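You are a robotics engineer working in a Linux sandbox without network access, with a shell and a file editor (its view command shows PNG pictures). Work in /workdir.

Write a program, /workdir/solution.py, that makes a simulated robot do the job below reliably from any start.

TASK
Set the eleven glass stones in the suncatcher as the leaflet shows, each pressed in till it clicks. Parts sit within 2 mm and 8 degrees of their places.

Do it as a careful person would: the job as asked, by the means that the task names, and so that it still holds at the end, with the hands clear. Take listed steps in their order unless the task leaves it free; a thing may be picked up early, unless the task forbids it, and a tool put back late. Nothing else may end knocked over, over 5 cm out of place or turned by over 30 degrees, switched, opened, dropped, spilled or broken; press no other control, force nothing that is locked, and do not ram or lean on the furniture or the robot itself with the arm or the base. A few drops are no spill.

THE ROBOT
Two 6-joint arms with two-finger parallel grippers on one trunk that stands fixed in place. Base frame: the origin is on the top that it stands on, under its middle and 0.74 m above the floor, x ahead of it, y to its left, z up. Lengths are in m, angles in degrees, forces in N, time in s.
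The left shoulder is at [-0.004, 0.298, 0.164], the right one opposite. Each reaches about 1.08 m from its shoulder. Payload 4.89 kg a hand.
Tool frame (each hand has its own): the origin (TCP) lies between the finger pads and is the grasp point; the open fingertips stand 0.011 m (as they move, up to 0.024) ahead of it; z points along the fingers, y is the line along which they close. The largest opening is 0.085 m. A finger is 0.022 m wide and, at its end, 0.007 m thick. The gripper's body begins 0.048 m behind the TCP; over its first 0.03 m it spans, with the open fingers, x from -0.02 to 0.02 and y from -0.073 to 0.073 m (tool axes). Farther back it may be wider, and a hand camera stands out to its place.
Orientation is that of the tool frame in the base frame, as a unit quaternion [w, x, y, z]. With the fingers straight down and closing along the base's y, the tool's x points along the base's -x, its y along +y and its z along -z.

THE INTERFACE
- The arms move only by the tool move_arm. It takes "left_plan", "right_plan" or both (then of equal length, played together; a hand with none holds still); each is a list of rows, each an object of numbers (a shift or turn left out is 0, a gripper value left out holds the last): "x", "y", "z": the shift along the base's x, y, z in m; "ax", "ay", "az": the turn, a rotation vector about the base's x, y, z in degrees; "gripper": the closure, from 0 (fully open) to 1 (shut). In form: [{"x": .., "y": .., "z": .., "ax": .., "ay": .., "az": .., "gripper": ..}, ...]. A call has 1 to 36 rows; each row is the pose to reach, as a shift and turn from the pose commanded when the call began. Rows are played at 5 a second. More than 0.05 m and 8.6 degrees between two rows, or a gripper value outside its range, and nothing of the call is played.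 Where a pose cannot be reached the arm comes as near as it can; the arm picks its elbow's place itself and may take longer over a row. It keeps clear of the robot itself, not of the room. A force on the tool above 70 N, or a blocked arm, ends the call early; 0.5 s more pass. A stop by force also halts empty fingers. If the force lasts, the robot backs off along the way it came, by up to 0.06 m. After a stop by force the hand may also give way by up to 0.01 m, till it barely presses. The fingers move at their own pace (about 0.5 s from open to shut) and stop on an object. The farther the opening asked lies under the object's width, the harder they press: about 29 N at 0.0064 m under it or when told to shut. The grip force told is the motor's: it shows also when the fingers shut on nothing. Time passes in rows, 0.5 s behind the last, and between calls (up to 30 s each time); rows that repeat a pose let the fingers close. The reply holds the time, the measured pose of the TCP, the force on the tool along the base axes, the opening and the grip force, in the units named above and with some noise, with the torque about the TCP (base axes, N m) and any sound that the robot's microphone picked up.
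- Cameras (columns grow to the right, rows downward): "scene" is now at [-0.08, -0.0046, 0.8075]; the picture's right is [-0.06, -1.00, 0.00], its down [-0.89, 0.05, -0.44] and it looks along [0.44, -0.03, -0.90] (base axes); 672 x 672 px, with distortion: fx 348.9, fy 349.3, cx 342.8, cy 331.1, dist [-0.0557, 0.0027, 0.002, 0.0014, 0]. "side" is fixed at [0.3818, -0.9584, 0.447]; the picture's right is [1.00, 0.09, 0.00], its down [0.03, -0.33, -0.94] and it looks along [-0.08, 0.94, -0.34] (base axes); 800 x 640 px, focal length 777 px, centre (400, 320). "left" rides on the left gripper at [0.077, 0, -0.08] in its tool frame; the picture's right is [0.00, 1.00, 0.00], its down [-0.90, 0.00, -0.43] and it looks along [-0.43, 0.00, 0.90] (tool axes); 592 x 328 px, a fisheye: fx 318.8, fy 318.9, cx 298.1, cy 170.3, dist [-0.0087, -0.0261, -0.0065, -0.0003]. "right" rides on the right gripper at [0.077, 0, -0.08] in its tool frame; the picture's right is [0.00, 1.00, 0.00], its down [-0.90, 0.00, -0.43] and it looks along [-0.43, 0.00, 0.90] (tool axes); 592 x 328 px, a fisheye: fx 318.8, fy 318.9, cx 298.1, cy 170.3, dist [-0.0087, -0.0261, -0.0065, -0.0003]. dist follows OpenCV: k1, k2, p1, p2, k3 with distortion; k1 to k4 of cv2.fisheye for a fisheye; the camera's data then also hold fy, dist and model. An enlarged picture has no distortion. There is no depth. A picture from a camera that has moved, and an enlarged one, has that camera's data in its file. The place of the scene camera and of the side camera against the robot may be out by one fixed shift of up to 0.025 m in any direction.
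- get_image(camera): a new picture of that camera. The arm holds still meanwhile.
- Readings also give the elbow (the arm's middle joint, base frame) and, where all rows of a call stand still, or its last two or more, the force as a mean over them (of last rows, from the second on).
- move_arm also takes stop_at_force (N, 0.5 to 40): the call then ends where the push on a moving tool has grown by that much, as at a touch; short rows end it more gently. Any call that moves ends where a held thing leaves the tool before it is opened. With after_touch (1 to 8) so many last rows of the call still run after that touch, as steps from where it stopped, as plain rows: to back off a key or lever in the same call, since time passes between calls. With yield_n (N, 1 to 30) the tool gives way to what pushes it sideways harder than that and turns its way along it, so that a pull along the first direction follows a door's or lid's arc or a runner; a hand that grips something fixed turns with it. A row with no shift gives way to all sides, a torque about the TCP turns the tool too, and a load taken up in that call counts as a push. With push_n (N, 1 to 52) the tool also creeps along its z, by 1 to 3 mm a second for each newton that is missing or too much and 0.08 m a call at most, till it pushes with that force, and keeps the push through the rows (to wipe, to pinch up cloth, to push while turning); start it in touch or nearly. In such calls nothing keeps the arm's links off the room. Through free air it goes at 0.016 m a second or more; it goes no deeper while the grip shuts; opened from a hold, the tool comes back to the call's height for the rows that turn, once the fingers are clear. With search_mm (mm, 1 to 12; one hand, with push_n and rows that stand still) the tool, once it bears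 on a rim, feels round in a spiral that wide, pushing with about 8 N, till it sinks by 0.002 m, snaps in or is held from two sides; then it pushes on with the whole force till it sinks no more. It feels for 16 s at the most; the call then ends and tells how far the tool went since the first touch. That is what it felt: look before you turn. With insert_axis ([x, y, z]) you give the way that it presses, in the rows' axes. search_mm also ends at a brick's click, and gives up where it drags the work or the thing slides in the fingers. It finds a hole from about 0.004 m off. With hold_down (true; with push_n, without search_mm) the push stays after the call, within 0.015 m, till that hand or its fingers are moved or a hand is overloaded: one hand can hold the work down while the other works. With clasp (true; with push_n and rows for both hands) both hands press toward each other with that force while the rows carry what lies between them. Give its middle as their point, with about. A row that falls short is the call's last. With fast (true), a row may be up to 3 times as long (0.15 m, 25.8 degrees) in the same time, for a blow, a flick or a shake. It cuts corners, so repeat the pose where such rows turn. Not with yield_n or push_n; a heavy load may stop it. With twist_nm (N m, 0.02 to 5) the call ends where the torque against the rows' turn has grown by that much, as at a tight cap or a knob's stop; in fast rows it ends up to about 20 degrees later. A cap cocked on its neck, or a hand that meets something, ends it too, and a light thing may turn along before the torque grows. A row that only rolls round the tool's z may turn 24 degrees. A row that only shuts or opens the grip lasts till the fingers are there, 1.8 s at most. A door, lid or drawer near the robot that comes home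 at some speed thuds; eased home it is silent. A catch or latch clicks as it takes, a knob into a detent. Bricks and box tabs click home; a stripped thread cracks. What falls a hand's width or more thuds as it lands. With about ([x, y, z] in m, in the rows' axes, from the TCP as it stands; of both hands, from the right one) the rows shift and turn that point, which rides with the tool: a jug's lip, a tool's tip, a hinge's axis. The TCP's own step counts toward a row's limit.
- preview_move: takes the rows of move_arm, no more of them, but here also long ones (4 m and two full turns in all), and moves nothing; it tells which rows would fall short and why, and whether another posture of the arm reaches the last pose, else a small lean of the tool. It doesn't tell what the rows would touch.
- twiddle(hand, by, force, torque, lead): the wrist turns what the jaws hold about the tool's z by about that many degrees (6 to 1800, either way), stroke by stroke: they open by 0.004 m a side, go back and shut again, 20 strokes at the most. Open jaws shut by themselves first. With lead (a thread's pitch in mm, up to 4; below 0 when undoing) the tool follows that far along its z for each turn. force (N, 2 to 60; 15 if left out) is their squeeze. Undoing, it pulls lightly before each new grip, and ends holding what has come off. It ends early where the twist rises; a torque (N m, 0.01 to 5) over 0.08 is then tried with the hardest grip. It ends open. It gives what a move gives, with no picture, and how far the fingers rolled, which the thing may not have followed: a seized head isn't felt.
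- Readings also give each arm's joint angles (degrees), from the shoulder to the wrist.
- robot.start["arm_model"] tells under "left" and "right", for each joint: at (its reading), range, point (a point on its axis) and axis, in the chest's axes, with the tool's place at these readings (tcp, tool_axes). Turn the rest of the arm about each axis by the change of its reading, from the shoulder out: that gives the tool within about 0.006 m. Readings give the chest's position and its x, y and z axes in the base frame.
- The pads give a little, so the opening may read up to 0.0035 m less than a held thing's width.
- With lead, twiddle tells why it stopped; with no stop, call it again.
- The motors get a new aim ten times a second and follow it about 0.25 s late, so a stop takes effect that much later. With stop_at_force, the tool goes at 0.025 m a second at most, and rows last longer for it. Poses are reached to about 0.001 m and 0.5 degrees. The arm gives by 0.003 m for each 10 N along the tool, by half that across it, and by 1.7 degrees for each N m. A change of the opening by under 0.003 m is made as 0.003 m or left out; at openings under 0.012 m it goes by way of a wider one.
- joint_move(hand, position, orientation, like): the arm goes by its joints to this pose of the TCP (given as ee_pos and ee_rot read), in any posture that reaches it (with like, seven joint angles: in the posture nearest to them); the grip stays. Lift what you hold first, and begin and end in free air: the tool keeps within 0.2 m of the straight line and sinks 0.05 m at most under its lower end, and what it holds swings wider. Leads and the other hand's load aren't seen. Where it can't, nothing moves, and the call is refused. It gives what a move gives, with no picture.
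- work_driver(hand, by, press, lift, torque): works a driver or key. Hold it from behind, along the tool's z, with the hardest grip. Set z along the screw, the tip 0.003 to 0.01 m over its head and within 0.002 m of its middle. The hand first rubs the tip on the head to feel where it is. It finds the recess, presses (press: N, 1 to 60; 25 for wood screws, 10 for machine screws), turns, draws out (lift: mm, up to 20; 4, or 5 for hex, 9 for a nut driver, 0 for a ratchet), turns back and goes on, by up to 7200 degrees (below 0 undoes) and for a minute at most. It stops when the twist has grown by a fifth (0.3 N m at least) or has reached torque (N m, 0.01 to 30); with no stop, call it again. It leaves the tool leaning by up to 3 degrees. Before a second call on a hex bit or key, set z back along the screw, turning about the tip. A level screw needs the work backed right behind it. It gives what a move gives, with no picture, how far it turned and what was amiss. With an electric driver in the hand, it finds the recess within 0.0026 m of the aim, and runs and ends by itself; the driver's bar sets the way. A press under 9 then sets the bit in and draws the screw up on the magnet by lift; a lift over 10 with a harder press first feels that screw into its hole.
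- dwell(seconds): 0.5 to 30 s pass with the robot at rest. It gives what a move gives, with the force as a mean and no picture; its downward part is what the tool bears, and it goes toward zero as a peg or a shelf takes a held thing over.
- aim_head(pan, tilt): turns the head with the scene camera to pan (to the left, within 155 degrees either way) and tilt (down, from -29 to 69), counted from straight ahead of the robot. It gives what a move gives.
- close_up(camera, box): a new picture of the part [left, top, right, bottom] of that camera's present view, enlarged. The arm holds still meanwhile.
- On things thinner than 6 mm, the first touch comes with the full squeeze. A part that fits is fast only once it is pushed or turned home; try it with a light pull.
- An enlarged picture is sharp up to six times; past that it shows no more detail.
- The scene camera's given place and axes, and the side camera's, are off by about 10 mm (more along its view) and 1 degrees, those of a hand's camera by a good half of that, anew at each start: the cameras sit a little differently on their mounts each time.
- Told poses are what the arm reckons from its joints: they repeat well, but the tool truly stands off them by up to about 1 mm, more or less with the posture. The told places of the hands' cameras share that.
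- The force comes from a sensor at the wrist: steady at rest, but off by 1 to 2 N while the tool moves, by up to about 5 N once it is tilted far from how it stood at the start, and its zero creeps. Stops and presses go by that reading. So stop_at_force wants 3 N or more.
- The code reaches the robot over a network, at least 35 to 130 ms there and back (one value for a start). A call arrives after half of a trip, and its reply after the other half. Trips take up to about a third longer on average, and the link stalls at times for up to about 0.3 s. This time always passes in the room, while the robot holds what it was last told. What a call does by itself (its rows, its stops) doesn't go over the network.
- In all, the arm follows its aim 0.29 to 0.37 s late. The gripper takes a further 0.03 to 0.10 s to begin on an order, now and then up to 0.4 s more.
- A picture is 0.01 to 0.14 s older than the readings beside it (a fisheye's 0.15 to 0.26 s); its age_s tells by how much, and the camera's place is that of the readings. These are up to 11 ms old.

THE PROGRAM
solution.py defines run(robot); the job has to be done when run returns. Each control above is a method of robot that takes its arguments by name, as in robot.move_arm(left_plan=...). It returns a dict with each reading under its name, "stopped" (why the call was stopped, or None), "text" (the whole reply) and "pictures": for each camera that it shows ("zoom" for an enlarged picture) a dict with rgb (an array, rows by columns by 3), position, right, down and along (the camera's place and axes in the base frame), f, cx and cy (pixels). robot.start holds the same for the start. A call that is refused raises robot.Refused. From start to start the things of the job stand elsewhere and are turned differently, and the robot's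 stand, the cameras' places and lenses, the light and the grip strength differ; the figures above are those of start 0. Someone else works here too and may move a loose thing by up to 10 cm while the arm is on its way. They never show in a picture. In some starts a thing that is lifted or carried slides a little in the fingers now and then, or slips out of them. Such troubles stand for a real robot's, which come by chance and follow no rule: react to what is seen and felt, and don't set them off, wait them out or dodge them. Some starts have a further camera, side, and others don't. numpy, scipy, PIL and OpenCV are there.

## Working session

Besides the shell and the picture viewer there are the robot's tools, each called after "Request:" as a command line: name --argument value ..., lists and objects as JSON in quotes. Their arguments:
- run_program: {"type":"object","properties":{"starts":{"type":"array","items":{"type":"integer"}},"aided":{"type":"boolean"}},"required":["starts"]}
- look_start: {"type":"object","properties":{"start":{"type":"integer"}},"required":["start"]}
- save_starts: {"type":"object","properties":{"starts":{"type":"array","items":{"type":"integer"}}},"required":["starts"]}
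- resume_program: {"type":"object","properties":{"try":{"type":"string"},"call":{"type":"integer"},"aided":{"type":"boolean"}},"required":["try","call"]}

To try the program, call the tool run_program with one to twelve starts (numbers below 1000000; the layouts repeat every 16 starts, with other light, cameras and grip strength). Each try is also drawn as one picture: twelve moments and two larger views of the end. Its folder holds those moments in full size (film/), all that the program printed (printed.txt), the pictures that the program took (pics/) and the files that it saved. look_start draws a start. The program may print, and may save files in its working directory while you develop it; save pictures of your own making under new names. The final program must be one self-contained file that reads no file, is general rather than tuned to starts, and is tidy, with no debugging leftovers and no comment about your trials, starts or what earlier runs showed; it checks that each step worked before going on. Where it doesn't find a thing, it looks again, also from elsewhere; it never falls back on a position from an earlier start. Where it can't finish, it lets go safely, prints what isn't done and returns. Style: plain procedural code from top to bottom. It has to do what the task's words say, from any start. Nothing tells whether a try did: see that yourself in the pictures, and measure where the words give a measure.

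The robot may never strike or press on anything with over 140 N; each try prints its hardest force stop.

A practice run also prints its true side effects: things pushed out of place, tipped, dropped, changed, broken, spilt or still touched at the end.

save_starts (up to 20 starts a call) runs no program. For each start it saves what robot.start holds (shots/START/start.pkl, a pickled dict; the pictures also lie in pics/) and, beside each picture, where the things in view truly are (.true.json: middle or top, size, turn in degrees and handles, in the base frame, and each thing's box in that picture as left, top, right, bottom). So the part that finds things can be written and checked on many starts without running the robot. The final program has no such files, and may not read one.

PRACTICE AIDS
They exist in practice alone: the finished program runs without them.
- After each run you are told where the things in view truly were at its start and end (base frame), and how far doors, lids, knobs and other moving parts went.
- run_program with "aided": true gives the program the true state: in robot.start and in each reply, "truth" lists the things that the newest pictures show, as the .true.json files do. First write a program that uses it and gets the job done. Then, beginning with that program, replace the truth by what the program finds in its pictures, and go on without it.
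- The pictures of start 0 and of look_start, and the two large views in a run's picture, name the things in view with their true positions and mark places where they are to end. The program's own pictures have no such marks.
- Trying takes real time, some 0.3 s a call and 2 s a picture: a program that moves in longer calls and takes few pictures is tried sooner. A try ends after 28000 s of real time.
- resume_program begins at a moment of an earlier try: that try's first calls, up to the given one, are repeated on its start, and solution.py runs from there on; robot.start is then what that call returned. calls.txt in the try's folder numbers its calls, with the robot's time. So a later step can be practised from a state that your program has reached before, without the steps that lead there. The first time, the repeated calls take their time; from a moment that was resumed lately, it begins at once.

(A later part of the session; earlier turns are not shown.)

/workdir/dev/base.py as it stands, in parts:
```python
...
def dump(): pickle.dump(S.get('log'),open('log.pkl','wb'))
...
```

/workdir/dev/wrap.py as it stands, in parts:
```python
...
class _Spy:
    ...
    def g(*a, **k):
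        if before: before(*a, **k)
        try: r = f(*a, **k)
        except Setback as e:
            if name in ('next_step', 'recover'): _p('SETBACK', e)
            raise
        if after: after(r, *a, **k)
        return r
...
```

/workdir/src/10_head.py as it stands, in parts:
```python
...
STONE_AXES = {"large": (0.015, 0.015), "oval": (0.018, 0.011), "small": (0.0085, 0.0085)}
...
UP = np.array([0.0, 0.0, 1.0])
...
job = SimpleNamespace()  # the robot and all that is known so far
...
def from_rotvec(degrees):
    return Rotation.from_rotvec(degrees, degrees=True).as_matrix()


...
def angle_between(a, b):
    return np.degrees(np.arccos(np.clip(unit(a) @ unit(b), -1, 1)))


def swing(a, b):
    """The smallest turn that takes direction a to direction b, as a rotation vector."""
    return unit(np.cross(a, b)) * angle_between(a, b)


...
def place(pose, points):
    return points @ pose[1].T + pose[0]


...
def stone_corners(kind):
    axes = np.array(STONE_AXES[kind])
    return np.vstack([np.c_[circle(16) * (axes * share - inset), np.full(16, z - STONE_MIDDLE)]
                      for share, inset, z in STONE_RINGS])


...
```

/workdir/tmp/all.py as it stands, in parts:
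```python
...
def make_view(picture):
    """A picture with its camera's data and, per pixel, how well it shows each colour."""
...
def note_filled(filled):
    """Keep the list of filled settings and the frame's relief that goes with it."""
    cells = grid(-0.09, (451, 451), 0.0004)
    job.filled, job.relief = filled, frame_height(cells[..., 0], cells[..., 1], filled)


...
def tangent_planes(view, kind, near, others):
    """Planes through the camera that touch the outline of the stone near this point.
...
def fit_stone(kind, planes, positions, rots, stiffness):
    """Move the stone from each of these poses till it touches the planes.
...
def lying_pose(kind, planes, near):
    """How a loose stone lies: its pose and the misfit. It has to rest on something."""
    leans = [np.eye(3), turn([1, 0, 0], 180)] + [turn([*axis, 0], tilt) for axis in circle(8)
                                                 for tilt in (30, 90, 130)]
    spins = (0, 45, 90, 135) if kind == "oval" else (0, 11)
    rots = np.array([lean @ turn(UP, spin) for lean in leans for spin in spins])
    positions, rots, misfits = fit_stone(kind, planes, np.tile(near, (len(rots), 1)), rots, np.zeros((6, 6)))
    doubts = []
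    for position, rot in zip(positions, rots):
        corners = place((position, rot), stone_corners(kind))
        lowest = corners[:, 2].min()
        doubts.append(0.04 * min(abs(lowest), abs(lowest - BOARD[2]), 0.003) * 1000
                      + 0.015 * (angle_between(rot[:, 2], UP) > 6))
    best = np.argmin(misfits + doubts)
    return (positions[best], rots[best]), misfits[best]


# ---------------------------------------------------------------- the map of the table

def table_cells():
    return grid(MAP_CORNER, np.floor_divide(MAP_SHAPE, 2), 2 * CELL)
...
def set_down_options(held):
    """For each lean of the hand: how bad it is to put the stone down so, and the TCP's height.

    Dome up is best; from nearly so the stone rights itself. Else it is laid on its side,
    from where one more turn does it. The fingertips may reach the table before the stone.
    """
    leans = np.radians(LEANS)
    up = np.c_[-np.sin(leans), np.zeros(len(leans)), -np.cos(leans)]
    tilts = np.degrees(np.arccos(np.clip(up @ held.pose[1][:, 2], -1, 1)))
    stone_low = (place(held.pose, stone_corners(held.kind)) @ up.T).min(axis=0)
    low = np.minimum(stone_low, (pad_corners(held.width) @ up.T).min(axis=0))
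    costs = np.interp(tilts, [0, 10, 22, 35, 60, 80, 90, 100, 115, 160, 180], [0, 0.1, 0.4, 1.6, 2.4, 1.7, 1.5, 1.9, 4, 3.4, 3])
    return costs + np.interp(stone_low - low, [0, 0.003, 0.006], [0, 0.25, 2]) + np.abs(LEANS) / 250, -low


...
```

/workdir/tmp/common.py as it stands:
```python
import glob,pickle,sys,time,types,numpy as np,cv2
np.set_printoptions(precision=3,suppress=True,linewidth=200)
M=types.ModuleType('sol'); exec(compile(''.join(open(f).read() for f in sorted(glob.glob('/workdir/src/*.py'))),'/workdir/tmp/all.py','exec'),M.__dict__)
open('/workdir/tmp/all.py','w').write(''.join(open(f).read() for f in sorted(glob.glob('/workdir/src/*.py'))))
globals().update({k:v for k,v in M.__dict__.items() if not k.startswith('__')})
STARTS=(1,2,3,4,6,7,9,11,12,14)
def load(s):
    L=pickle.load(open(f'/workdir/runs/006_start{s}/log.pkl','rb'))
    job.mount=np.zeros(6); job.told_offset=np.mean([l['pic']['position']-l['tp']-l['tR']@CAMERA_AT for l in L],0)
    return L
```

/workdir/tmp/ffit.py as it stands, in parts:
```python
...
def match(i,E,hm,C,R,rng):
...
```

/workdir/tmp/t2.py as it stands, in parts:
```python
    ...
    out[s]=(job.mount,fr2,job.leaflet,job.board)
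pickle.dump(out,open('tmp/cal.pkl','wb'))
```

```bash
APPROACH, HOVER = 0.03, 0.03  # above a stone before taking it, above a setting for the last look
LEANS = np.arange(-50, 46, 5)
PRESS = 28  # N
FRAME_SEEN = 0.2  # the least share of the frame's edges that a good fit finds
STONE_MISFIT = 0.4  # mm

# The map of the table''')
sub('/workdir/src/45_stones.py','''def spot_stones(views):
    """The loose stones in whole pictures, each with its kind, rough place and footprint."""
    seen = []
    for view in views:
''','''def spot_stones(views):
    """The loose stones in these pictures, each with its kind, rough place and footprint."""
    seen = []
    for view in views:
''')
sub('/workdir/src/70_look.py','spot_stones(views, close)','spot_stones(views + close)')
sub('/workdir/src/45_stones.py','''        free = 1 - cv2.dilate(taken, disc(2))
''','''        per_mm = view.f / 1000 / camera[0][2]
        free = 1 - cv2.dilate(taken, disc(2 * per_mm))
''')
sub('/workdir/src/45_stones.py','view.f / 1000 / camera[0][2])[0] & free','per_mm)[0] & free')
E
cat > dev/wrap.py <<'E'


# ======================================================= development wrapper (not in the final file)
import pickle as _pk, time as _tm, traceback as _tb
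np.set_printoptions(precision=2, suppress=True, linewidth=220)
_LOG = []; _OUT = open('trace.txt', 'w'); _N = [0]; _TRUTH = [None]; _PIC = [None]
def _p(*a):
    print('[%d]' % _N[0], *a, file=_OUT); _OUT.flush()
class _Spy:
    def __init__(s, r): s.r = r; s.start = r.start; s.Refused = r.Refused
    def __getattr__(s, n):
        def f(**k):
            _N[0] += 1
            r = getattr(s.r, n)(**k)
            if r.get('truth'): _TRUTH[0] = r['truth']
            if n == 'preview_move' and 'fall short' in r['text']: _p('   preview:', r['text'][:150])
            if n == 'move_arm':
                h = [l for l in r['text'].splitlines() if l.startswith('heard')]
                if r['stopped'] or h: _p('   stopped:', str(r['stopped'])[:110], h, 'F', r['left_ft_force'], 'w', r['left_grip_width'], 'pos', np.array(r['left_ee_pos']) * 1000)
            return r
        return f
def _pose(p): return '%s tilt %.1f yaw %.1f' % (p[0] * 1000, angle_between(p[1][:, 2], UP), np.degrees(np.arctan2(p[1][1, 0], p[1][0, 0])))
def _held(h): return '%s pitch %.1f rx %.1f tips %.1f w %.1f' % (h.pose[0] * 1000, np.degrees(np.arctan2(h.pose[1][0, 2], -h.pose[1][2, 2])), np.degrees(h.pose[1][1, 2]), tips_above_back(h) * 1000, job.reading['left_grip_width'] * 1000)
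def _true(p):
    t = [x for x in (_TRUTH[0] or []) if 'stone' in x['name']]
    if not t: return None
    return min(t, key=lambda x: np.linalg.norm(np.array(x['centre']) - p))
def _ts(p):
    t = _true(p); return '' if t is None else '| true err %s tilt %s yaw %s' % ((p - t['centre']) * 1000, t['tilt'], t['yaw'])
def _wrap(name, after=None, before=None):
    f = globals()[name]
    def g(*a, **k):
        if before: before(*a, **k)
        try: r = f(*a, **k)
        except Setback as e:
            if name in ('next_step', 'recover'): _p('SETBACK', e)
            raise
        if after: after(r, *a, **k)
        return r
    globals()[name] = g
def _mv(r, picture):
    r.n = _N[0]
    _LOG.append(dict(n=_N[0], pic={k: v for k, v in picture.items() if k != 'rgb'}, truth=_TRUTH[0], hand=measured(), mount=getattr(job, 'mount', None), off=job.told_offset, frame=job.frame, filled=job.filled,
                     held=job.held and (job.held.kind, job.held.pose, job.held.width), stones=[(s.kind, s.at) for s in job.stones]))
_wrap('make_view', _mv)
_wrap('next_step'); _wrap('recover')
_wrap('first_survey', lambda r: _p('mount', job.mount, 'frame', job.frame, 'stones', len(job.stones)))
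_wrap('survey', lambda r: _p('survey frame', job.frame, 'stones', [(s.kind[0], (s.at[:2] * 1000).round().astype(int).tolist()) for s in job.stones]))
_wrap('lying_pose', lambda r, k, pl, near: _p('LOOK', k, _pose(r[0]), 'low %.1f' % (place(r[0], stone_corners(k))[:, 2].min() * 1000), 'n', len(pl), 'misfit %.2f' % r[1], _ts(r[0][0])))
_wrap('plan_grasp', lambda r, s, p: _p('  plan', _held(r[0]), 'open %.0f' % (r[1] * 1000), 'yaw,tilt', yaw_and_tilt(compose(p, invert(r[0].pose))).round()))
_wrap('grasp', lambda r, *a: _p('  grasp', _held(job.held)))
_MF = [0]
_wrap('fit_stone', lambda r, k, pl, *a: _MF.__setitem__(0, (len(pl), round(float(r[2][0]), 2))))
_wrap('check_held', lambda r, v: _p('  held ', _held(job.held), r, _MF[0], _ts(place(hand_pose(v), job.held.pose[0]))))
_wrap('fit_frame', lambda r, v, f, with_mount=False: with_mount or _p('  frame moved', r[0] - f, 'share %.2f' % r[1]))
_wrap('back_height', lambda r: _p('  back %.2f' % (r * 1000)))
_wrap('settle', lambda r, g: _p('  settle err', (measured()[0] - g[0]) * 1000, rotvec(measured()[1] @ g[1].T)))
_wrap('put_down', lambda r: _p('  put down', r.at * 1000, yaw_and_tilt(job.aim['left']).round()))
_wrap('release', before=lambda: _p('  release at', _pose(compose(measured(), job.held.pose))))
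_wrap('slide_frame', before=lambda s: _p('SLIDE', s * 1000))
_wrap('fill', before=lambda i: _p('FILL', i, 't', job.reading['t']))
_wrap('press_from_above', before=lambda *a: _p('  PRESS FROM ABOVE'))
_run = run
def run(robot):
    import io, contextlib
    buf = io.StringIO()
    try:
        with contextlib.redirect_stdout(buf): _run(_Spy(robot))
    finally:
        _pk.dump(_LOG, open('log.pkl', 'wb'))
        print('\n'.join(l for l in buf.getvalue().splitlines() if not l.startswith('Set stone')))
E
cat > mk.sh <<'E'
#!/bin/bash
cd /workdir
if [ "$1" = final ]; then cat src/*.py > solution.py; else cat src/*.py dev/wrap.py $1 > solution.py; fi
python3 -m py_compile solution.py && wc -l solution.py
E
chmod +x mk.sh; ./mk.sh; python3 -m pyflakes solution.py 2>&1 | head
cat > tmp/t5.py <<'E'
from common import *
s=pickle.load(open('shots/0/start.pkl','rb'))
print(arm_posture((np.array(s['left_ee_pos']),FINGERS_DOWN)), arm_posture((np.array(s['left_ee_pos']),hand_down(40)))[:2], yaw_and_tilt((np.array(s['left_ee_pos']),hand_down(-170,20))))
print(len(hand_points(.03,.004)), hand_down(0,30)[2])
for k,R in (('small',np.eye(3)),('small',turn([1,1,0],90)),('small',turn([1,0,0],180)),('oval',np.eye(3)),('oval',turn([1,0,0],180)),('oval',turn([1,0,0],97)),('large',turn([1,0,0],30))):
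    t=time.time(); o=grasp_options(k,(np.zeros(3),R)); print(k,len(o),'%.1fs'%(time.time()-t))
    for c,h in o[:1]+o[20:21]:
        cs,l=set_down_options(h); print('    %.2f'%c,h.pose[0]*1000,h.width,'pitch %.0f'%angle_between(h.pose[1][:,2],-UP),'hand z',(R@h.pose[1].T)[:,2],'y',(R@h.pose[1].T)[:,1],'down lean',LEANS[cs.argmin()],ready_to_set(h))
E
python3 tmp/t5.py
```

```text
1453 solution.py
python3.13: No module named pyflakes
(np.float64(-27.458230188647956), np.float64(-27.458230188647956), np.float64(0.6747437349540639), array([[0.534, 0.174, 0.576],
       [0.472, 0.055, 0.576],
       [0.561, 0.009, 0.576]])) (np.float64(-27.458230188647956), np.float64(-67.45823018864796)) [-170.      -3.473   19.696    0.   ]
1636 [-0.5    0.    -0.866]
small 8160 1.2s
    0.15 [ 0.   0.  20.8] 0.017 pitch 0 hand z [ 0.  0. -1.] y [ 0.924 -0.383  0.   ] down lean 0 True
    0.24 [-3.   0.  20.8] 0.017 pitch 0 hand z [ 0.  0. -1.] y [-0.924 -0.383  0.   ] down lean 0 True
small 1176 0.2s
    2.47 [ 0.   0.  20.3] 0.017 pitch 40 hand z [-0.542  0.542 -0.643] y [ 0.707  0.707 -0.   ] down lean 30 False
    2.55 [ 0.   0.  21.8] 0.017 pitch 55 hand z [-0.406  0.406 -0.819] y [ 0.707  0.707 -0.   ] down lean 45 False
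small 11696 1.6s
    3.90 [ 0.   0.  24.8] 0.017 pitch 140 hand z [-0.     0.643 -0.766] y [-1. -0.  0.] down lean -50 False
    3.91 [ 0.   0.  24.8] 0.017 pitch 135 hand z [ 0.271  0.653 -0.707] y [-0.924  0.383 -0.   ] down lean -45 False
oval 2070 0.3s
    0.15 [ 0.     0.    20.492] 0.022 pitch 0 hand z [ 0.  0. -1.] y [0. 1. 0.] down lean 0 True
    2.00 [ 0.    0.   17.32] 0.036 pitch 0 hand z [ 0.  0. -1.] y [-1.  0.  0.] down lean 0 False
oval 2924 0.4s
    3.90 [ 0.    0.   23.32] 0.036 pitch 140 hand z [-0.     0.643 -0.766] y [-1. -0.  0.] down lean -50 False
    3.91 [ 0.     0.    24.492] 0.022 pitch 135 hand z [-0.707 -0.    -0.707] y [ 0. -1.  0.] down lean -45 False
oval 1146 0.2s
    2.51 [ 0.    0.   20.32] 0.036 pitch 60 hand z [-0.     0.602 -0.799] y [-1. -0.  0.] down lean -50 False
    2.59 [ 0.    0.   18.82] 0.036 pitch 60 hand z [-0.     0.602 -0.799] y [-1. -0.  0.] down lean -50 False
large 3060 0.5s
    0.30 [ 0.  0. 20.] 0.03 pitch 0 hand z [ 0.     0.5   -0.866] y [-1.  0.  0.] down lean 0 True
    0.39 [-3.  0. 20.] 0.03 pitch 0 hand z [ 0.     0.5   -0.866] y [-0.924 -0.331 -0.191] down lean 0 True
```

```bash
cd /workdir; cat > tmp/ed.py <<'E'
def sub(f,a,b):
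    import glob
    f=glob.glob('/workdir/src/%s*'%f)[0] if '/' not in f else f
    s=open(f).read(); assert s.count(a)==1,(f,a,s.count(a)); open(f,'w').write(s.replace(a,b))
def cut(f,a,b,new):
    import glob
    f=glob.glob('/workdir/src/%s*'%f)[0] if '/' not in f else f
    s=open(f).read(); assert s.count(a)==1,(f,a,s.count(a)); i=s.index(a); j=s.index(b,i+1) if b else len(s); open(f,'w').write(s[:i]+new+s[j:])
E
cd tmp; python3 - <<'E'
from ed import *
sub('80','''    return costs + np.interp(stone_low''','''    if held.width < 2 * STONE_AXES[held.kind][0]:  # an oval held across would come to stand on its end
        costs += 2 * ((tilts > 35) & (tilts < 160))
    return costs + np.interp(stone_low''')
sub('45','''    best = np.argmin(misfits + doubts)
    return (positions[best], rots[best]), misfits[best]
''','''    best = np.argmin(misfits + doubts)
    rot = rots[best]
    for level in (UP, -UP):
        if angle_between(rot[:, 2], level) < 5:
            rot = from_rotvec(swing(rot[:, 2], level)) @ rot
    return (positions[best], rot), misfits[best]
''')
E
cd ..; ./mk.sh; wc -l src/*
```

```text
1459 solution.py
  138 src/10_head.py
  106 src/30_pictures.py
  161 src/40_frame.py
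  152 src/45_stones.py
  176 src/50_map.py
  123 src/60_moves.py
  128 src/70_look.py
  171 src/80_handle.py
  233 src/90_main.py
 1388 total
```

Request:
run_program --starts '[1]' --aided true

```text
start 1: the program ran to its end; ended at 2239 s after 1550 calls; force stops 0; side effects: none; picture: runs/008_start1/film.png
truly, at the start (base frame, m): suncatcher frame middle [0.21, 0.13, 0.003], turned 63.0 degrees; large round stone middle [0.325, -0.177, 0.012], turned -99.0 degrees; oval stone middle [0.235, -0.088, 0.016], turned -85.0 degrees; oval stone middle [0.348, -0.27, 0.008], turned -76.0 degrees; oval stone middle [0.327, -0.11, 0.008], turned 88.0 degrees; oval stone middle [0.157, -0.138, 0.016], turned -118.0 degrees; oval stone middle [0.273, -0.204, 0.016], turned 128.0 degrees; small round stone middle [0.14, -0.229, 0.016], turned 161.0 degrees; small round stone middle [0.159, -0.305, 0.016], turned 35.0 degrees; small round stone middle [0.239, -0.267, 0.016], turned -13.0 degrees; small round stone middle [0.172, -0.088, 0.016], turned -128.0 degrees; small round stone middle [0.111, -0.126, 0.008], turned 119.0 degrees; leaflet middle [0.477, 0.07, 0.133], turned -90.0 degrees; teal t-shirt middle [0.28, -0.437, 0.032], its own corners (two of the hem, then the upper outer ends) [[0.285, -0.516, 0.001], [0.276, -0.444, 0.001], [0.378, -0.387, 0.001], [0.203, -0.492, 0.001]], the middle of its top edge [0.302, -0.353, 0.005], 20% lying open; window handle middle [0.629, -0.243, 0.587], turned to 0.0 degrees (shut 0.0, open 90.0)
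truly, at the end (base frame, m): suncatcher frame middle [0.191, 0.154, 0.003], turned 63.0 degrees; large round stone middle [0.199, 0.15, 0.011], turned -97.0 degrees; oval stone middle [0.168, 0.12, 0.011], turned 46.0 degrees; oval stone middle [0.241, 0.157, 0.011], turned 6.0 degrees; oval stone middle [0.206, 0.192, 0.011], turned -100.0 degrees; oval stone middle [0.218, 0.112, 0.011], turned -63.0 degrees; oval stone middle [0.161, 0.17, 0.011], turned 153.0 degrees; small round stone middle [0.134, 0.14, 0.011], turned 48.0 degrees; small round stone middle [0.188, 0.085, 0.011], turned 14.0 degrees; small round stone middle [0.246, 0.197, 0.011], turned 149.0 degrees; small round stone middle [0.169, 0.209, 0.011], turned 36.0 degrees; small round stone middle [0.111, -0.126, 0.008], turned 119.0 degrees; leaflet middle [0.477, 0.07, 0.133], turned -90.0 degrees; white bead board middle [0.219, -0.19, 0.004], turned -90.0 degrees
truly, parts that move: window handle turns from 0 (shut) to 90 (open) degrees: 0 at the start, 0 to 0 on the way, 0 at the end
Setback: the stone did not go into its setting.
Setback: the fingers did not close on the oval stone as they should.
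Setback: the oval stone does not sit in the fingers as it should.
Setback: no room for the hand at the setting.
Setback: no room to look at the small stone.
Setback: no room to look at the small stone.
Setback: no room to look at the small stone.
Setback: the left hand did not get to where it was sent.
Setback: the left hand did not get to where it was sent.
Setback: no room to look at the small stone.
Setback: no room for the hand at the setting.
Setback: a setting is empty.
Setback: the fingers did not close on the small stone as they should.
Setback: no room to look at the small stone.
Setback: no room to look at the small stone.
Setback: no room to look at the small stone.
Setback: the stone slipped out of the fingers.
Setback: the stone slipped out of the fingers.
Setback: a setting is empty.
Setback: no room to look at the small stone.
Setback: no room to look at the small stone.
Setback: no room to look at the small stone.
Setback: a setting is empty.
Setback: the stone slipped out of the fingers.
Setback: no room to look at the small stone.
Setback: a setting is empty.
Setback: no room to bring the frame within reach.
Setback: no room to look at the small stone.
Setback: the stone slipped out of the fingers.
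Setback: no room to bring the frame within reach.
Setback: a setting is empty.
Setback: the small stone has moved.
Setback: no room to bring the frame within reach.
Setback: no room to look at the small stone.
Setback: no room to look at the small stone.
Setback: no room to bring the frame within reach.
Setback: no room to look at the small stone.
Setback: no room to look at the small stone.
Setback: no room to bring the frame within reach.
Setback: no room to look at the small stone.
Not done: still to set: small.
```

```bash
cd /workdir; cut -c1-170 runs/008_start1/trace.txt | head -110
```

```text
[29] mount [ 4.37  4.15 -4.   -0.13 -0.27 -0.43] frame [218.38 125.81   0.02   8.68] stones 11
[29] FILL 0 t 43.6
[36] LOOK large [ 325.42 -177.5    12.77] tilt 22.2 yaw 13.6 low -0.0 n 128 misfit 0.14 | true err [ 0.42 -0.5   0.77] tilt 21 yaw -99.0
[38]   plan [ 0.  0. 20.] pitch 0.0 rx 0.0 tips 4.5 w 50.3 open 39 yaw,tilt [22.  0. 22. -0.]
[42]   settle err [-0.24 -0.39 -0.17] [ 0.3  -0.01  0.32]
[44]   grasp [ 0.88 -0.   19.99] pitch 0.0 rx 0.0 tips 4.5 w 29.6
[46]   held  [ 0.81  0.05 20.14] pitch -1.0 rx -0.0 tips 4.5 w 29.6 True (64, 0.12) | true err [ 0.93 -0.78  1.35] tilt 21 yaw -99.0
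[49]   frame moved [ 0.08  0.22 -0.3   0.14] share 0.47
[49]   held  [ 0.81  0.05 20.14] pitch -1.0 rx -0.0 tips 4.5 w 29.6 False (64, 0.12) | true err [ 0.96 -0.54  0.37] tilt 2 yaw -104.0
[51]   settle err [0.   0.47 0.12] [0.06 0.12 0.08]
[52]    stopped: stopped in row 5 (left hand): the force on the tool changed by as much as was asked; the commanded pose now li [] F [-0.4, 0.1, 0.9] w 0.0296 pos [219.1 
[52]   back 2.72
[55]   frame moved [ 0.12 -0.09 -0.16 -0.  ] share 0.47
[55]   held  [ 0.81  0.05 20.14] pitch -1.0 rx -0.0 tips 4.5 w 29.6 False (64, 0.12) | true err [ 1.19 -0.48  1.08] tilt 2 yaw -104.0
[57]   settle err [-0.11 -0.54 -0.22] [-0.15 -0.03  0.08]
[58]    stopped: stopped in row 5 (left hand): the force on the tool changed by as much as was asked; the commanded pose now li [] F [-0.5, 0.4, 1.4] w 0.0296 pos [219.  
[58]   back 2.88
[61]   frame moved [ 0.45 -0.74  0.36 -0.02] share 0.47
[61]   held  [ 0.81  0.05 20.14] pitch -1.0 rx -0.0 tips 4.5 w 29.6 False (64, 0.12) | true err [ 1.29 -0.45  1.27] tilt 2 yaw -105.0
[63]   settle err [0.64 0.2  0.12] [ 0.43 -0.05  0.1 ]
[64]    stopped: stopped in row 5 (left hand): the force on the tool changed by as much as was asked; the commanded pose now li [] F [-0.8, 1.2, 0.5] w 0.0296 pos [220.1 
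[64]   back 2.52
[67]   frame moved [ 1.25  0.31 -0.39  0.03] share 0.48
[67]   held  [ 0.81  0.05 20.14] pitch -1.0 rx -0.0 tips 4.5 w 29.6 False (64, 0.12) | true err [ 0.4  -0.43  0.48] tilt 2 yaw -104.0
[69]   settle err [ 0.29 -0.11  0.52] [-0.15 -0.03  0.07]
[70]    stopped: stopped in row 5 (left hand): the force on the tool changed by as much as was asked; the commanded pose now li [] F [0.4, 0.1, 2.4] w 0.0296 pos [221.6 1
[70]   back 2.82
[71] SETBACK the stone did not go into its setting
[75]    stopped: stopped in row 13 (left hand): the force on the tool changed by as much as was asked; the commanded pose now l [] F [0.7, 1.6, 0.5] w 0.0296 pos [ 220.  
[76]   release at [ 219.33 -159.76   18.05] tilt 0.8 yaw 20.0
[78]   put down [ 219.33 -159.76   16.  ] [30.  0. -0.  0.]
[93]   frame moved [ 1.39 -1.08  0.47 -0.1 ] share 0.52
[93]   frame moved [ 0. -0. -0. -0.] share 0.52
[93] survey frame [221.39 124.92   0.47   8.73] stones [('l', [219, -159]), ('o', [273, -204]), ('o', [235, -87]), ('s', [172, -88]), ('s', [238, -266]), ('o', [327, -109
[93] FILL 0 t 138.5
[100] LOOK large [ 219.58 -160.25   16.64] tilt 0.0 yaw -2.7 low 8.6 n 128 misfit 0.12 | true err [ 0.58 -1.25  0.64] tilt 0 yaw -93.0
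[102]   plan [ 0.  0. 20.] pitch 0.0 rx 0.0 tips 4.5 w 50.3 open 39 yaw,tilt [-139.   -0.    0.    0.]
[106]   settle err [ 0.27  0.22 -0.02] [-0.15  0.07 -0.06]
[108]   grasp [-0.01  0.   20.08] pitch 0.0 rx 0.0 tips 4.6 w 30.0
[110]   held  [-0.29  0.08 20.25] pitch -2.1 rx -0.0 tips 4.3 w 30.0 True (64, 0.15) | true err [-0.14 -0.94  1.32] tilt 0 yaw -93.0
[113]   frame moved [-0.23  0.28 -0.62 -0.04] share 0.50
[113]   held  [-0.29  0.08 20.25] pitch -2.1 rx -0.0 tips 4.3 w 30.0 False (64, 0.15) | true err [ 0.65 -0.6   0.92] tilt 2 yaw -96.0
[115]   settle err [-0.03 -0.08 -0.08] [ 0.09 -0.37 -0.08]
[116]    stopped: stopped in row 5 (left hand): the force on the tool changed by as much as was asked; the commanded pose now li [] F [0.0, 1.0, 3.1] w 0.03 pos [222.1 12
[116]   back 2.21
[117]    stopped: stopped in row 7 (left hand): the force on the tool changed by as much as was asked; the commanded pose now li ['heard: snap'] F [-0.4, 0.4, 1.8] w 0.03
[117]   release at [221.17 125.15  11.67] tilt 0.4 yaw -6.4
[119] FILL 1 t 174.2
[126] LOOK oval [ 273.74 -204.35   17.  ] tilt 0.0 yaw 127.7 low 9.0 n 128 misfit 0.08 | true err [ 0.74 -0.35  1.  ] tilt 0 yaw 128.0
[128]   plan [ 0.    0.   20.49] pitch 0.0 rx 0.0 tips 4.5 w 56.4 open 31 yaw,tilt [-52.   0.  -0.   0.]
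[132]   settle err [ 0.57 -0.28 -0.09] [-0.16  0.2   0.01]
[136] SETBACK the fingers did not close on the oval stone as they should
[152]   frame moved [-2.4   1.37  0.31  0.05] share 0.55
[152]   frame moved [0. 0. 0. 0.] share 0.55
[152] survey frame [221.6  125.37   0.31   8.73] stones [('o', [350, -273]), ('o', [329, -111]), ('o', [255, -138]), ('s', [241, -269]), ('o', [237, -90]), ('s', [175, -9
[152] FILL 1 t 218.6
[159] LOOK oval [ 327.68 -110.39    8.52] tilt 0.0 yaw 88.5 low 0.5 n 128 misfit 0.11 | true err [ 0.68 -0.39  0.52] tilt 0 yaw 88.0
[161]   plan [ 6.    0.   17.32] pitch 5.0 rx 0.0 tips 1.0 w 56.0 open 45 yaw,tilt [-1.  0.  5. -0.]
[165]   settle err [-0.64  0.4   0.12] [ 0.16  0.16 -0.25]
[167]   grasp [ 5.61  0.   17.62] pitch 5.0 rx 0.0 tips 1.4 w 35.9
[169]   held  [ 5.61  0.   17.62] pitch 5.0 rx 0.0 tips 1.4 w 34.8 False (64, 0.82) | true err [ 0.61 -0.38  0.96] tilt 0 yaw 104.0
[169] SETBACK the oval stone does not sit in the fingers as it should
[173]    stopped: stopped in row 13 (left hand): the force on the tool changed by as much as was asked; the commanded pose now l [] F [0.5, 0.1, 2.0] w 0.0344 pos [ 227.5
[174]   release at [ 220.37 -191.31   16.74] tilt 0.1 yaw 89.8
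[176]   put down [ 220.37 -191.31   16.  ] [-0. -0.  5.  0.]
[191]   frame moved [-0.55 -0.76  0.37 -0.02] share 0.54
[191]   frame moved [ 0.  0.  0. -0.] share 0.54
[191] survey frame [221.45 125.24   0.37   8.72] stones [('o', [253, -135]), ('o', [348, -270]), ('s', [239, -267]), ('o', [220, -191]), ('s', [172, -88]), ('o', [235, -8
[191] FILL 1 t 272.4
[198] LOOK oval [ 349.09 -271.      8.55] tilt 0.0 yaw -75.6 low 0.5 n 128 misfit 0.15 | true err [ 1.09 -1.    0.55] tilt 0 yaw -76.0
[200]   plan [ 0.    0.   20.49] pitch 0.0 rx 0.0 tips 4.5 w 56.4 open 31 yaw,tilt [-76.  -0.   0.   0.]
[204]   settle err [-0.16  0.4   0.24] [-0.07 -0.09  0.26]
[206]   grasp [-0.37 -0.   20.23] pitch 0.0 rx 0.0 tips 4.2 w 22.0
[208]   held  [-0.3   0.11 20.29] pitch -1.2 rx -0.0 tips 4.1 w 22.0 True (64, 0.09) | true err [ 0.81 -0.85  1.36] tilt 0 yaw -76.0
[211]   frame moved [ 0.5   0.29 -0.49  0.07] share 0.61
[211]   held  [-0.35  0.07 20.25] pitch -1.4 rx -0.1 tips 4.0 w 22.0 True (64, 0.28) | true err [ 0.67 -0.08  0.37] tilt 1 yaw 5.0
[213]   settle err [-0.23  0.09 -0.82] [ 0.18  0.03 -0.01]
[214]    stopped: stopped in row 5 (left hand): the force on the tool changed by as much as was asked; the commanded pose now li [] F [-1.1, 0.1, 1.1] w 0.022 pos [263.2 
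[214]   back 2.68
[217]   frame moved [-0.11 -0.1   0.28 -0.  ] share 0.61
[217]   held  [-0.32  0.04 20.21] pitch -1.6 rx -0.1 tips 3.9 w 22.0 True (64, 0.27) | true err [1.26 0.07 1.16] tilt 1 yaw 6.0
[219]   settle err [-0.78  0.35 -0.15] [-0.27  0.06  0.21]
[220]    stopped: stopped in row 5 (left hand): the force on the tool changed by as much as was asked; the commanded pose now li [] F [0.3, 0.4, 1.2] w 0.022 pos [263.3 1
[220]   back 2.35
[221]    stopped: stopped in row 7 (left hand): the force on the tool changed by as much as was asked; the commanded pose now li ['heard: snap'] F [0.2, -0.2, 1.5] w 0.02
[221]   release at [264.14 131.95  12.11] tilt 0.3 yaw 9.0
[223] FILL 2 t 318.9
[230] LOOK oval [ 220.48 -191.55   16.49] tilt 0.0 yaw -73.7 low 8.5 n 128 misfit 0.11 | true err [ 0.48 -0.55  0.49] tilt 0 yaw 106.0
[232]   plan [ 0.    0.   20.49] pitch 0.0 rx 0.0 tips 4.5 w 56.0 open 31 yaw,tilt [-74.  -0.   0.   0.]
[236]   settle err [0.84 0.17 0.5 ] [ 0.   -0.   -0.15]
[238]   grasp [ 0.08 -0.   20.79] pitch 0.0 rx 0.0 tips 4.8 w 22.0
[240]   held  [ 0.11  0.14 20.78] pitch -0.5 rx -0.1 tips 4.7 w 22.0 True (64, 0.12) | true err [ 0.12 -0.56  0.44] tilt 2 yaw 106.0
[243]   frame moved [-0.34  0.37 -0.22 -0.1 ] share 0.61
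[243]   held  [ 0.25  0.09 20.7 ] pitch -0.6 rx -0.1 tips 4.6 w 22.0 True (64, 0.12) | true err [ 0.94  0.38 -0.02] tilt 3 yaw -100.0
[245]   settle err [0.47 0.24 0.06] [-0.11 -0.17 -0.28]
[246]    stopped: stopped in row 6 (left hand): the force on the tool changed by as much as was asked; the commanded pose now li [] F [0.0, 0.4, 2.3] w 0.022 pos [228.7 1
[246]   back 1.96
[247]    stopped: stopped in row 7 (left hand): the force on the tool changed by as much as was asked; the commanded pose now li ['heard: snap'] F [1.5, -0.4, 0.6] w 0.02
[247]   release at [228.85 168.03  10.9 ] tilt 0.4 yaw 80.4
[249] FILL 3 t 355.2
[256] LOOK oval [ 253.89 -135.89   16.39] tilt 0.0 yaw -50.5 low 8.4 n 128 misfit 0.12 | true err [ 0.89 -0.89  0.39] tilt 0 yaw 130.0
[258]   plan [ 0.    0.   20.49] pitch 0.0 rx 0.0 tips 4.5 w 56.0 open 31 yaw,tilt [-51.   0.  -0.   0.]
[262]   settle err [-0.21  0.04  0.05] [ 0.05  0.1  -0.04]
[264]   grasp [ 0.17  0.   20.74] pitch 0.0 rx 0.0 tips 4.8 w 22.0
[266]   held  [-0.09  0.13 20.82] pitch -1.0 rx -0.0 tips 4.6 w 22.0 True (64, 0.1) | true err [ 0.41 -0.84  1.29] tilt 0 yaw 130.0
[269]   frame moved [ 0.4  -0.65  0.06 -0.18] share 0.31
[269]   held  [-0.05  0.11 20.81] pitch -2.4 rx -0.0 tips 4.4 w 22.0 True (64, 0.17) | true err [ 0.73 -0.02  1.03] tilt 2 yaw 153.0
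[271]   settle err [-0.02 -0.63  0.2 ] [-0.02 -0.13 -0.09]
[272]    stopped: stopped in row 5 (left hand): the force on the tool changed by as much as was asked; the commanded pose now li [] F [0.0, 0.5, 1.8] w 0.022 pos [182.7 1
[272]   back 2.80
```

View /workdir/runs/008_start1/film.png

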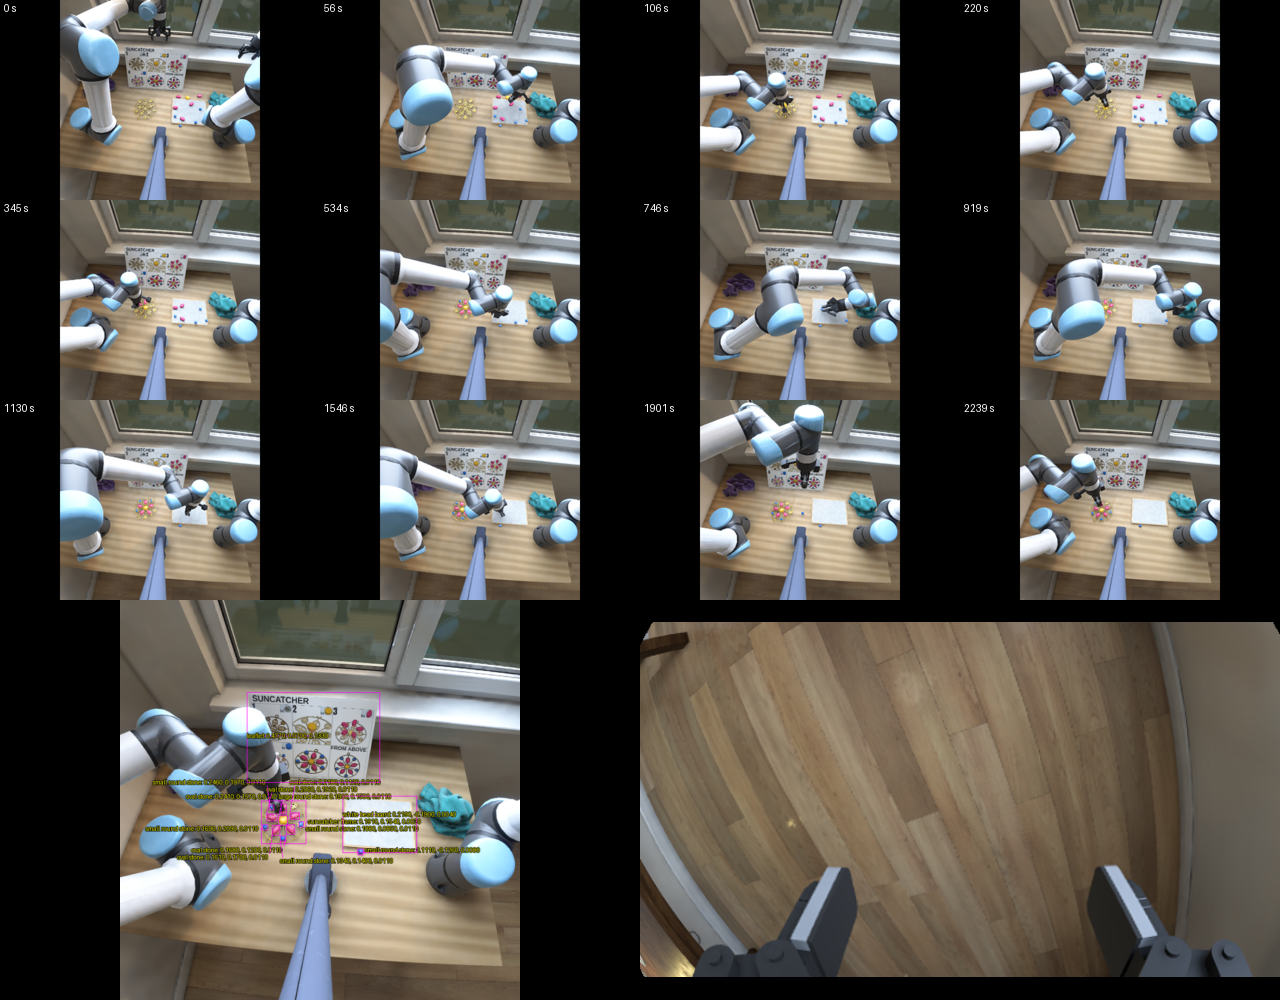

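```bash
cd /workdir; grep -E 'back ' runs/008_start1/trace.txt | awk '{printf "%s%s ",$1,$3}'; echo; tail -n +111 runs/008_start1/trace.txt | grep -vE 'settle|frame moved|stopped in row.*\[\] F|  back|grasp|survey frame' | sed 's/stopped in row.*now l/../' | cut -c1-150 | sed -n '14,95p'
```

```text
[52]2.72 [58]2.88 [64]2.52 [70]2.82 [116]2.21 [214]2.68 [220]2.35 [246]1.96 [272]2.80 [278]2.34 [304]2.09 [330]2.43 [336]2.21 [362]1.89 [389]1.30 [501]2.13 [633]1.36 [744]1.36 [789]1.48 [963]2.10 [1102]1.97 [1241]1.85 [1390]1.52 
[324]   held  [ 0.29  0.15 20.47] pitch -0.6 rx -0.0 tips 4.4 w 22.0 True (64, 0.08) | true err [ 0.42 -0.84  0.33] tilt 0 yaw -118.0
[327]   held  [ 0.11  0.17 20.44] pitch -2.4 rx -0.1 tips 4.0 w 22.0 True (64, 0.13) | true err [ 0.88 -1.4   0.83] tilt 1 yaw -63.0
[333]   held  [ 0.19  0.18 20.39] pitch -3.1 rx -0.1 tips 3.8 w 22.0 True (64, 0.14) | true err [ 1.48 -0.63  0.36] tilt 1 yaw -63.0
[337]    stopped: ..i ['heard: snap'] F [0.6, -0.3, 1.6] w 0.022 pos [240.1  85.6  31.8]
[337]   release at [240.65  84.84  11.43] tilt 0.1 yaw 116.4
[339] FILL 6 t 480.3
[346] LOOK small [ 239.7  -267.54   16.63] tilt 0.0 yaw -12.6 low 8.6 n 128 misfit 0.04 | true err [ 0.7  -0.54  0.63] tilt 0 yaw -13.0
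[348]   plan [ 0.   0.  20.8] pitch 0.0 rx 0.0 tips 4.5 w 37.2 open 26 yaw,tilt [-149.    0.   -0.    0.]
[356]   held  [-0.68  0.15 21.  ] pitch 0.7 rx -0.1 tips 4.6 w 16.7 True (64, 0.11) | true err [-0.17 -0.25  1.28] tilt 1 yaw -13.0
[359]   held  [-0.69  0.12 21.09] pitch 2.9 rx -0.1 tips 4.3 w 16.7 True (64, 0.14) | true err [0.99 0.24 0.64] tilt 1 yaw 149.0
[363]    stopped: ..i ['heard: snap'] F [0.2, 0.4, 0.4] w 0.0167 pos [269.6 170.4  32.4]
[363]   release at [269.29 170.43  11.3 ] tilt 0.3 yaw 149.4
[365] FILL 7 t 516.8
[373] LOOK small [172.42 -88.6   15.95] tilt 0.0 yaw 6.9 low 8.0 n 128 misfit 0.06 | true err [ 0.42 -0.6  -0.05] tilt 0 yaw -128.0
[375]   plan [ 0.   0.  20.8] pitch 0.0 rx 0.0 tips 4.5 w 37.2 open 26 yaw,tilt [-190.   -0.   -0.    0.]
[383]   held  [-0.29  0.16 20.65] pitch 0.6 rx -0.0 tips 4.2 w 16.7 True (64, 0.11) | true err [-0.19 -1.09  0.3 ] tilt 1 yaw -128.0
[386]   held  [-0.22  0.18 20.72] pitch 2.0 rx -0.1 tips 4.0 w 16.7 True (64, 0.09) | true err [ 0.48 -0.12 -0.32] tilt 1 yaw -125.0
[390]    stopped: ..i ['heard: snap'] F [-0.6, 0.9, 1.9] w 0.0167 pos [191.1 183.4  31.8]
[390]   release at [191.49 183.3   11.08] tilt 0.4 yaw 11.5
[392] FILL 8 t 556.7
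[399] LOOK small [ 140.63 -229.66   16.35] tilt 0.0 yaw 3.8 low 8.4 n 128 misfit 0.04 | true err [ 0.63 -0.66  0.35] tilt 0 yaw 161.0
[401]   plan [ 0.   0.  20.8] pitch 0.0 rx 0.0 tips 4.5 w 37.2 open 26 yaw,tilt [-85.   0.  -0.   0.]
[409]   held  [-0.6   0.16 20.75] pitch 1.1 rx -0.0 tips 4.2 w 16.7 True (64, 0.12) | true err [ 0.79 -0.93  0.39] tilt 0 yaw 161.0
[409] SETBACK no room for the hand at the setting
[413]   release at [ 204.93 -160.11   17.35] tilt 0.9 yaw -1.6
[415]   put down [ 204.93 -160.11   16.  ] [-90.   0.   0.  -0.]
[430] FILL 8 t 607.8
[431] SETBACK no room to look at the small stone
[446] FILL 8 t 632.1
[447] SETBACK no room to look at the small stone
[462] FILL 8 t 653.0
[463] SETBACK no room to look at the small stone
[478] FILL 8 t 674.1
[485] LOOK small [ 205.18 -159.72   16.71] tilt 0.0 yaw 20.3 low 8.7 n 128 misfit 0.06 | true err [ 0.18 -0.72  0.71] tilt 0 yaw 155.0
[487]   plan [ 0.   0.  20.8] pitch 0.0 rx 0.0 tips 4.5 w 37.2 open 26 yaw,tilt [-221.    0.   -0.    0.]
[495]   held  [-0.48  0.09 20.97] pitch 0.7 rx -0.0 tips 4.5 w 16.7 True (64, 0.08) | true err [ 0.26 -0.64  0.48] tilt 0 yaw 155.0
[498]   held  [-0.43  0.1  21.1 ] pitch 3.0 rx 0.0 tips 4.2 w 16.7 True (64, 0.16) | true err [ 0.58 -1.04  0.62] tilt 1 yaw -44.0
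[502]    stopped: ..i ['heard: snap'] F [-1.0, 0.8, 1.1] w 0.0167 pos [279.8  92.2  32.6]
[502]   release at [279.55  92.87  11.51] tilt 0.1 yaw -177.4
[504] FILL 9 t 711.4
[511] LOOK small [192.34 183.18   7.57] tilt 180.0 yaw 6.2 low -0.2 n 128 misfit 0.23 | true err [ 1.34 -0.82 -3.43] tilt 0 yaw -124.0
[513]   plan [ 3.   0.  26.3] pitch 150.0 rx 0.0 tips -0.7 w 36.9 open 26 yaw,tilt [-178.   -1.   30.    0.]
[519]    stopped: None ['heard: pop'] F [0.4, 1.2, 0.0] w 0.0167 pos [203.1 183.8  32.4]
[521]   held  [ 2.2   0.03 26.11] pitch 152.1 rx 0.0 tips 0.2 w 16.7 True (64, 0.38) | true err [-0.34 -0.38 -2.41] tilt 0 yaw -124.0
[525]   release at [ 220.86 -128.3    18.58] tilt 102.2 yaw 111.5
[527]   put down [ 220.86 -128.3    16.  ] [-90.  50.  -0.   0.]
[534] LOOK small [ 220.42 -133.73   16.59] tilt 87.1 yaw 2.0 low 7.8 n 128 misfit 0.23 | true err [ 0.42 -0.73 -0.41] tilt 90 yaw 0.0
[536]   plan [ 0.   0.  21.8] pitch 65.0 rx 0.0 tips -3.0 w 36.9 open 26 yaw,tilt [88. 22. -1.  0.]
[544]   held  [ 0.09  0.1  22.25] pitch 63.8 rx -0.0 tips -2.9 w 16.7 True (64, 0.11) | true err [ 0.64 -0.17 -0.08] tilt 90 yaw -1.0
[548]   release at [ 220.13 -127.31   18.89] tilt 13.8 yaw 53.8
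[550]   put down [ 220.13 -127.31   16.  ] [ 90. -50.   0.   0.]
[557] LOOK small [ 220.28 -124.02   16.2 ] tilt 0.0 yaw 14.5 low 8.2 n 128 misfit 0.11 | true err [ 0.28 -1.02  0.2 ] tilt 0 yaw -32.0
[559]   plan [ 0.   0.  20.8] pitch 0.0 rx 0.0 tips 4.5 w 37.6 open 26 yaw,tilt [ 7.  0. -0.  0.]
[567]   held  [-0.08  0.1  20.95] pitch 0.2 rx -0.1 tips 4.6 w 16.7 True (64, 0.11) | true err [ 1.66 -0.38 -0.13] tilt 2 yaw -31.0
[570]   held  [ 0.08  0.04 20.96] pitch 0.5 rx -0.1 tips 4.6 w 16.7 True (37, 0.13) | true err [ 1.11  0.3  -0.19] tilt 2 yaw -16.0
[571] SETBACK the left hand did not get to where it was sent
[572] SETBACK the left hand did not get to where it was sent
[577]   release at [ 220.47 -128.19   16.14] tilt 0.4 yaw 37.4
[579]   put down [ 220.47 -128.19   16.  ] [30. -1.  0.  0.]
[594] FILL 9 t 850.2
[595] SETBACK no room to look at the small stone
[610] FILL 9 t 871.4
[617] LOOK small [ 220.   -128.37   16.39] tilt 0.0 yaw 13.0 low 8.4 n 128 misfit 0.12 | true err [ 1.   -0.37  0.39] tilt 0 yaw -7.0
[619]   plan [ 0.   0.  20.8] pitch 0.0 rx 0.0 tips 4.5 w 37.6 open 26 yaw,tilt [45. -0. -0.  0.]
[627]   held  [-0.84  0.05 21.2 ] pitch 1.3 rx -0.0 tips 4.7 w 16.7 True (64, 0.09) | true err [ 0.55 -0.31 -0.02] tilt 0 yaw -8.0
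[630]   held  [-0.76 -0.01 21.28] pitch 3.2 rx 0.0 tips 4.4 w 16.7 True (64, 0.12) | true err [ 0.46 -0.25 -0.56] tilt 1 yaw 36.0
[634]    stopped: ..i ['heard: snap'] F [-1.1, -0.6, 1.8] w 0.0167 pos [192.2 184.1  32.3]
[634]   release at [192.19 183.68  11.01] tilt 0.0 yaw 56.5
[636] FILL 10 t 907.4
[643] LOOK small [ 159.8  -305.68   16.78] tilt 0.0 yaw 12.1 low 8.8 n 128 misfit 0.06 | true err [ 0.8  -0.68  0.78] tilt 0 yaw 35.0
[645]   plan [ 0.   0.  20.8] pitch 0.0 rx 0.0 tips 4.5 w 36.9 open 26 yaw,tilt [-171.    0.   -0.    0.]
[653]   held  [-0.17  0.12 20.74] pitch 0.8 rx -0.0 tips 4.3 w 16.7 True (64, 0.11) | true err [ 0.34 -0.09  0.28] tilt 0 yaw 35.0
[653] SETBACK no room for the hand at the setting
[658]   release at [ 204.56 -160.36   17.56] tilt 0.5 yaw 2.9
[660]   put down [ 204.56 -160.36   16.  ] [-180.   -0.   -0.    0.]
[675] FILL 10 t 972.5
[682] LOOK small [279.83  93.2    7.77] tilt 180.0 yaw 88.6 low -0.0 n 128 misfit 0.26 | true err [ 0.83  0.2  -3.23] tilt 0 yaw -43.0
[684]   plan [-3.   0.  24.8] pitch -145.0 rx 0.0 tips -0.4 w 37.2 open 26 yaw,tilt [12. -7. 34.  0.]
[690]    stopped: None ['heard: pop'] F [2.1, 0.2, 5.3] w 0.0167 pos [292.2  94.5  31.8]
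[692]   held  [-0.23  0.03 24.96] pitch -143.3 rx -0.0 tips 0.8 w 16.7 True (64, 0.3) | true err [ 0.45 -0.48 -1.  ] tilt 0 yaw -44.0
[696]   release at [ 235.81 -112.26   19.23] tilt 98.2 yaw 148.0
[698]   put down [ 235.81 -112.26   16.  ] [ 60.  39. -22.   0.]
```

```bash
cd /workdir; cat >> tmp/common.py <<'E'
KN={'large round stone':'large','oval stone':'oval','small round stone':'small'}
def runlog(d):
    return {l['n']:l for l in pickle.load(open(glob.glob(f'/workdir/runs/{d}*/log.pkl')[0],'rb'))}
def runview(d,l):
    f=glob.glob(f'/workdir/runs/{d}*/pics/{l["n"]:03d}_*.png')[0]
    job.mount,job.told_offset,job.frame=l['mount'],l['off'],l['frame']; note_filled(l['filled'])
    job.held=l['held'] and types.SimpleNamespace(kind=l['held'][0],pose=l['held'][1],width=l['held'][2])
    job.stones=[types.SimpleNamespace(kind=k,at=a) for k,a in l['stones']]
    rgb=cv2.imread(f)[...,::-1].copy(); v=make_view(dict(l['pic'],rgb=rgb)); v.rgb=rgb; return v
E
ls runs/008_start1/pics | wc -l; du -sh runs; cat > tmp/t6.py <<'E'
from common import *
import re
data={'large':[],'oval':[],'small':[]}
L=runlog('008_start1'); ns=sorted(L)
for line in open('runs/008_start1/trace.txt'):
    m=re.match(r'\[(\d+)\] LOOK (\w+) \[(.*?)\] tilt ([\d.]+)',line)
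    if m and int(m[1])<660 and float(m[4])<170:
        i=ns.index(int(m[1])); k=m[2]; near=np.array(m[3].split(),float)/1000
        try: pl=np.vstack([tangent_planes(runview('008_start1',L[n]),k,near,[]) for n in ns[i-1:i+1]])
        except Exception as e: print('skip',m[1]); continue
        data[k].append((pl,lying_pose(k,pl,near)[0]))
cal=pickle.load(open('tmp/cal.pkl','rb'))
for s in STARTS:
    L=load(s); note_filled(set()); job.mount,job.frame,job.leaflet,job.board=cal[s]
    for i in range(10,len(L),2):
        y=L[i]['stone']; k=KN[y['name']]; near=np.array(y['centre'])
        P=[tangent_planes(make_view(l['pic']),k,near,[]) for l in L[i:i+2]]
        if all(p is not None for p in P): data[k].append((np.vstack(P),lying_pose(k,np.vstack(P),near)[0]))
pickle.dump(data,open('tmp/shape.pkl','wb'))
E
python3 tmp/t6.py; cat > tmp/t7.py <<'E'
from common import *
data=pickle.load(open('tmp/shape.pkl','rb'))
for k,D in data.items():
    def res(g):
        M.STONE_RINGS=[(1,g[0]/1000,0),(1,0,g[0]/1000),(1,0,g[1]/1000),(g[2]/10,0,g[3]/1000),(g[4]/10,0,g[5]/1000)]; M.OUTLINE_BLUR=g[6]
        out=[]
        for pl,pose in D:
            p,R,m=fit_stone(k,pl,pose[0][None],pose[1][None],np.zeros((6,6))); c=place((p[0],R[0]),stone_corners(k)); low=c[:,2].min()*1000
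            out+=[((c@pl[:,:3].T).max(0)-pl[:,3])*1000+g[6],[2*(low-8*(low>4))]]
        return np.concatenate(out)
    r=least_squares(res,[.5,10.3,8.2,13.3,4.5,15.8,0.],diff_step=None,jac=lambda g:np.array([(res(g+.05*e)-res(g-.05*e))/.1 for e in np.eye(7)]).T,loss='soft_l1',f_scale=.2,max_nfev=6)
    print(k,len(D),r.x,np.abs(res(np.array([.5,10.3,8.2,13.3,4.5,15.8,0.]))).mean(),np.abs(r.fun).mean())
E
python3 tmp/t7.py
```

```text
828
531M	runs
skip 36
skip 100
skip 126
skip 159
skip 198
skip 256
skip 288
skip 314
skip 346
skip 373
skip 399
skip 485
skip 534
skip 557
skip 617
skip 643
large 9 [ 0.802 10.582  7.849 13.96   4.5   15.8   -0.125] 0.15243998454596738 0.13249132210718279
oval 19 [ 0.476 10.482  7.815 13.619  4.794 11.732 -0.075] 0.1304522874986908 0.12140212154701231
small 12 [ 0.536 10.62   8.404 13.113  5.522 14.888 -0.066] 0.10087027008358018 0.0892429914579745
```

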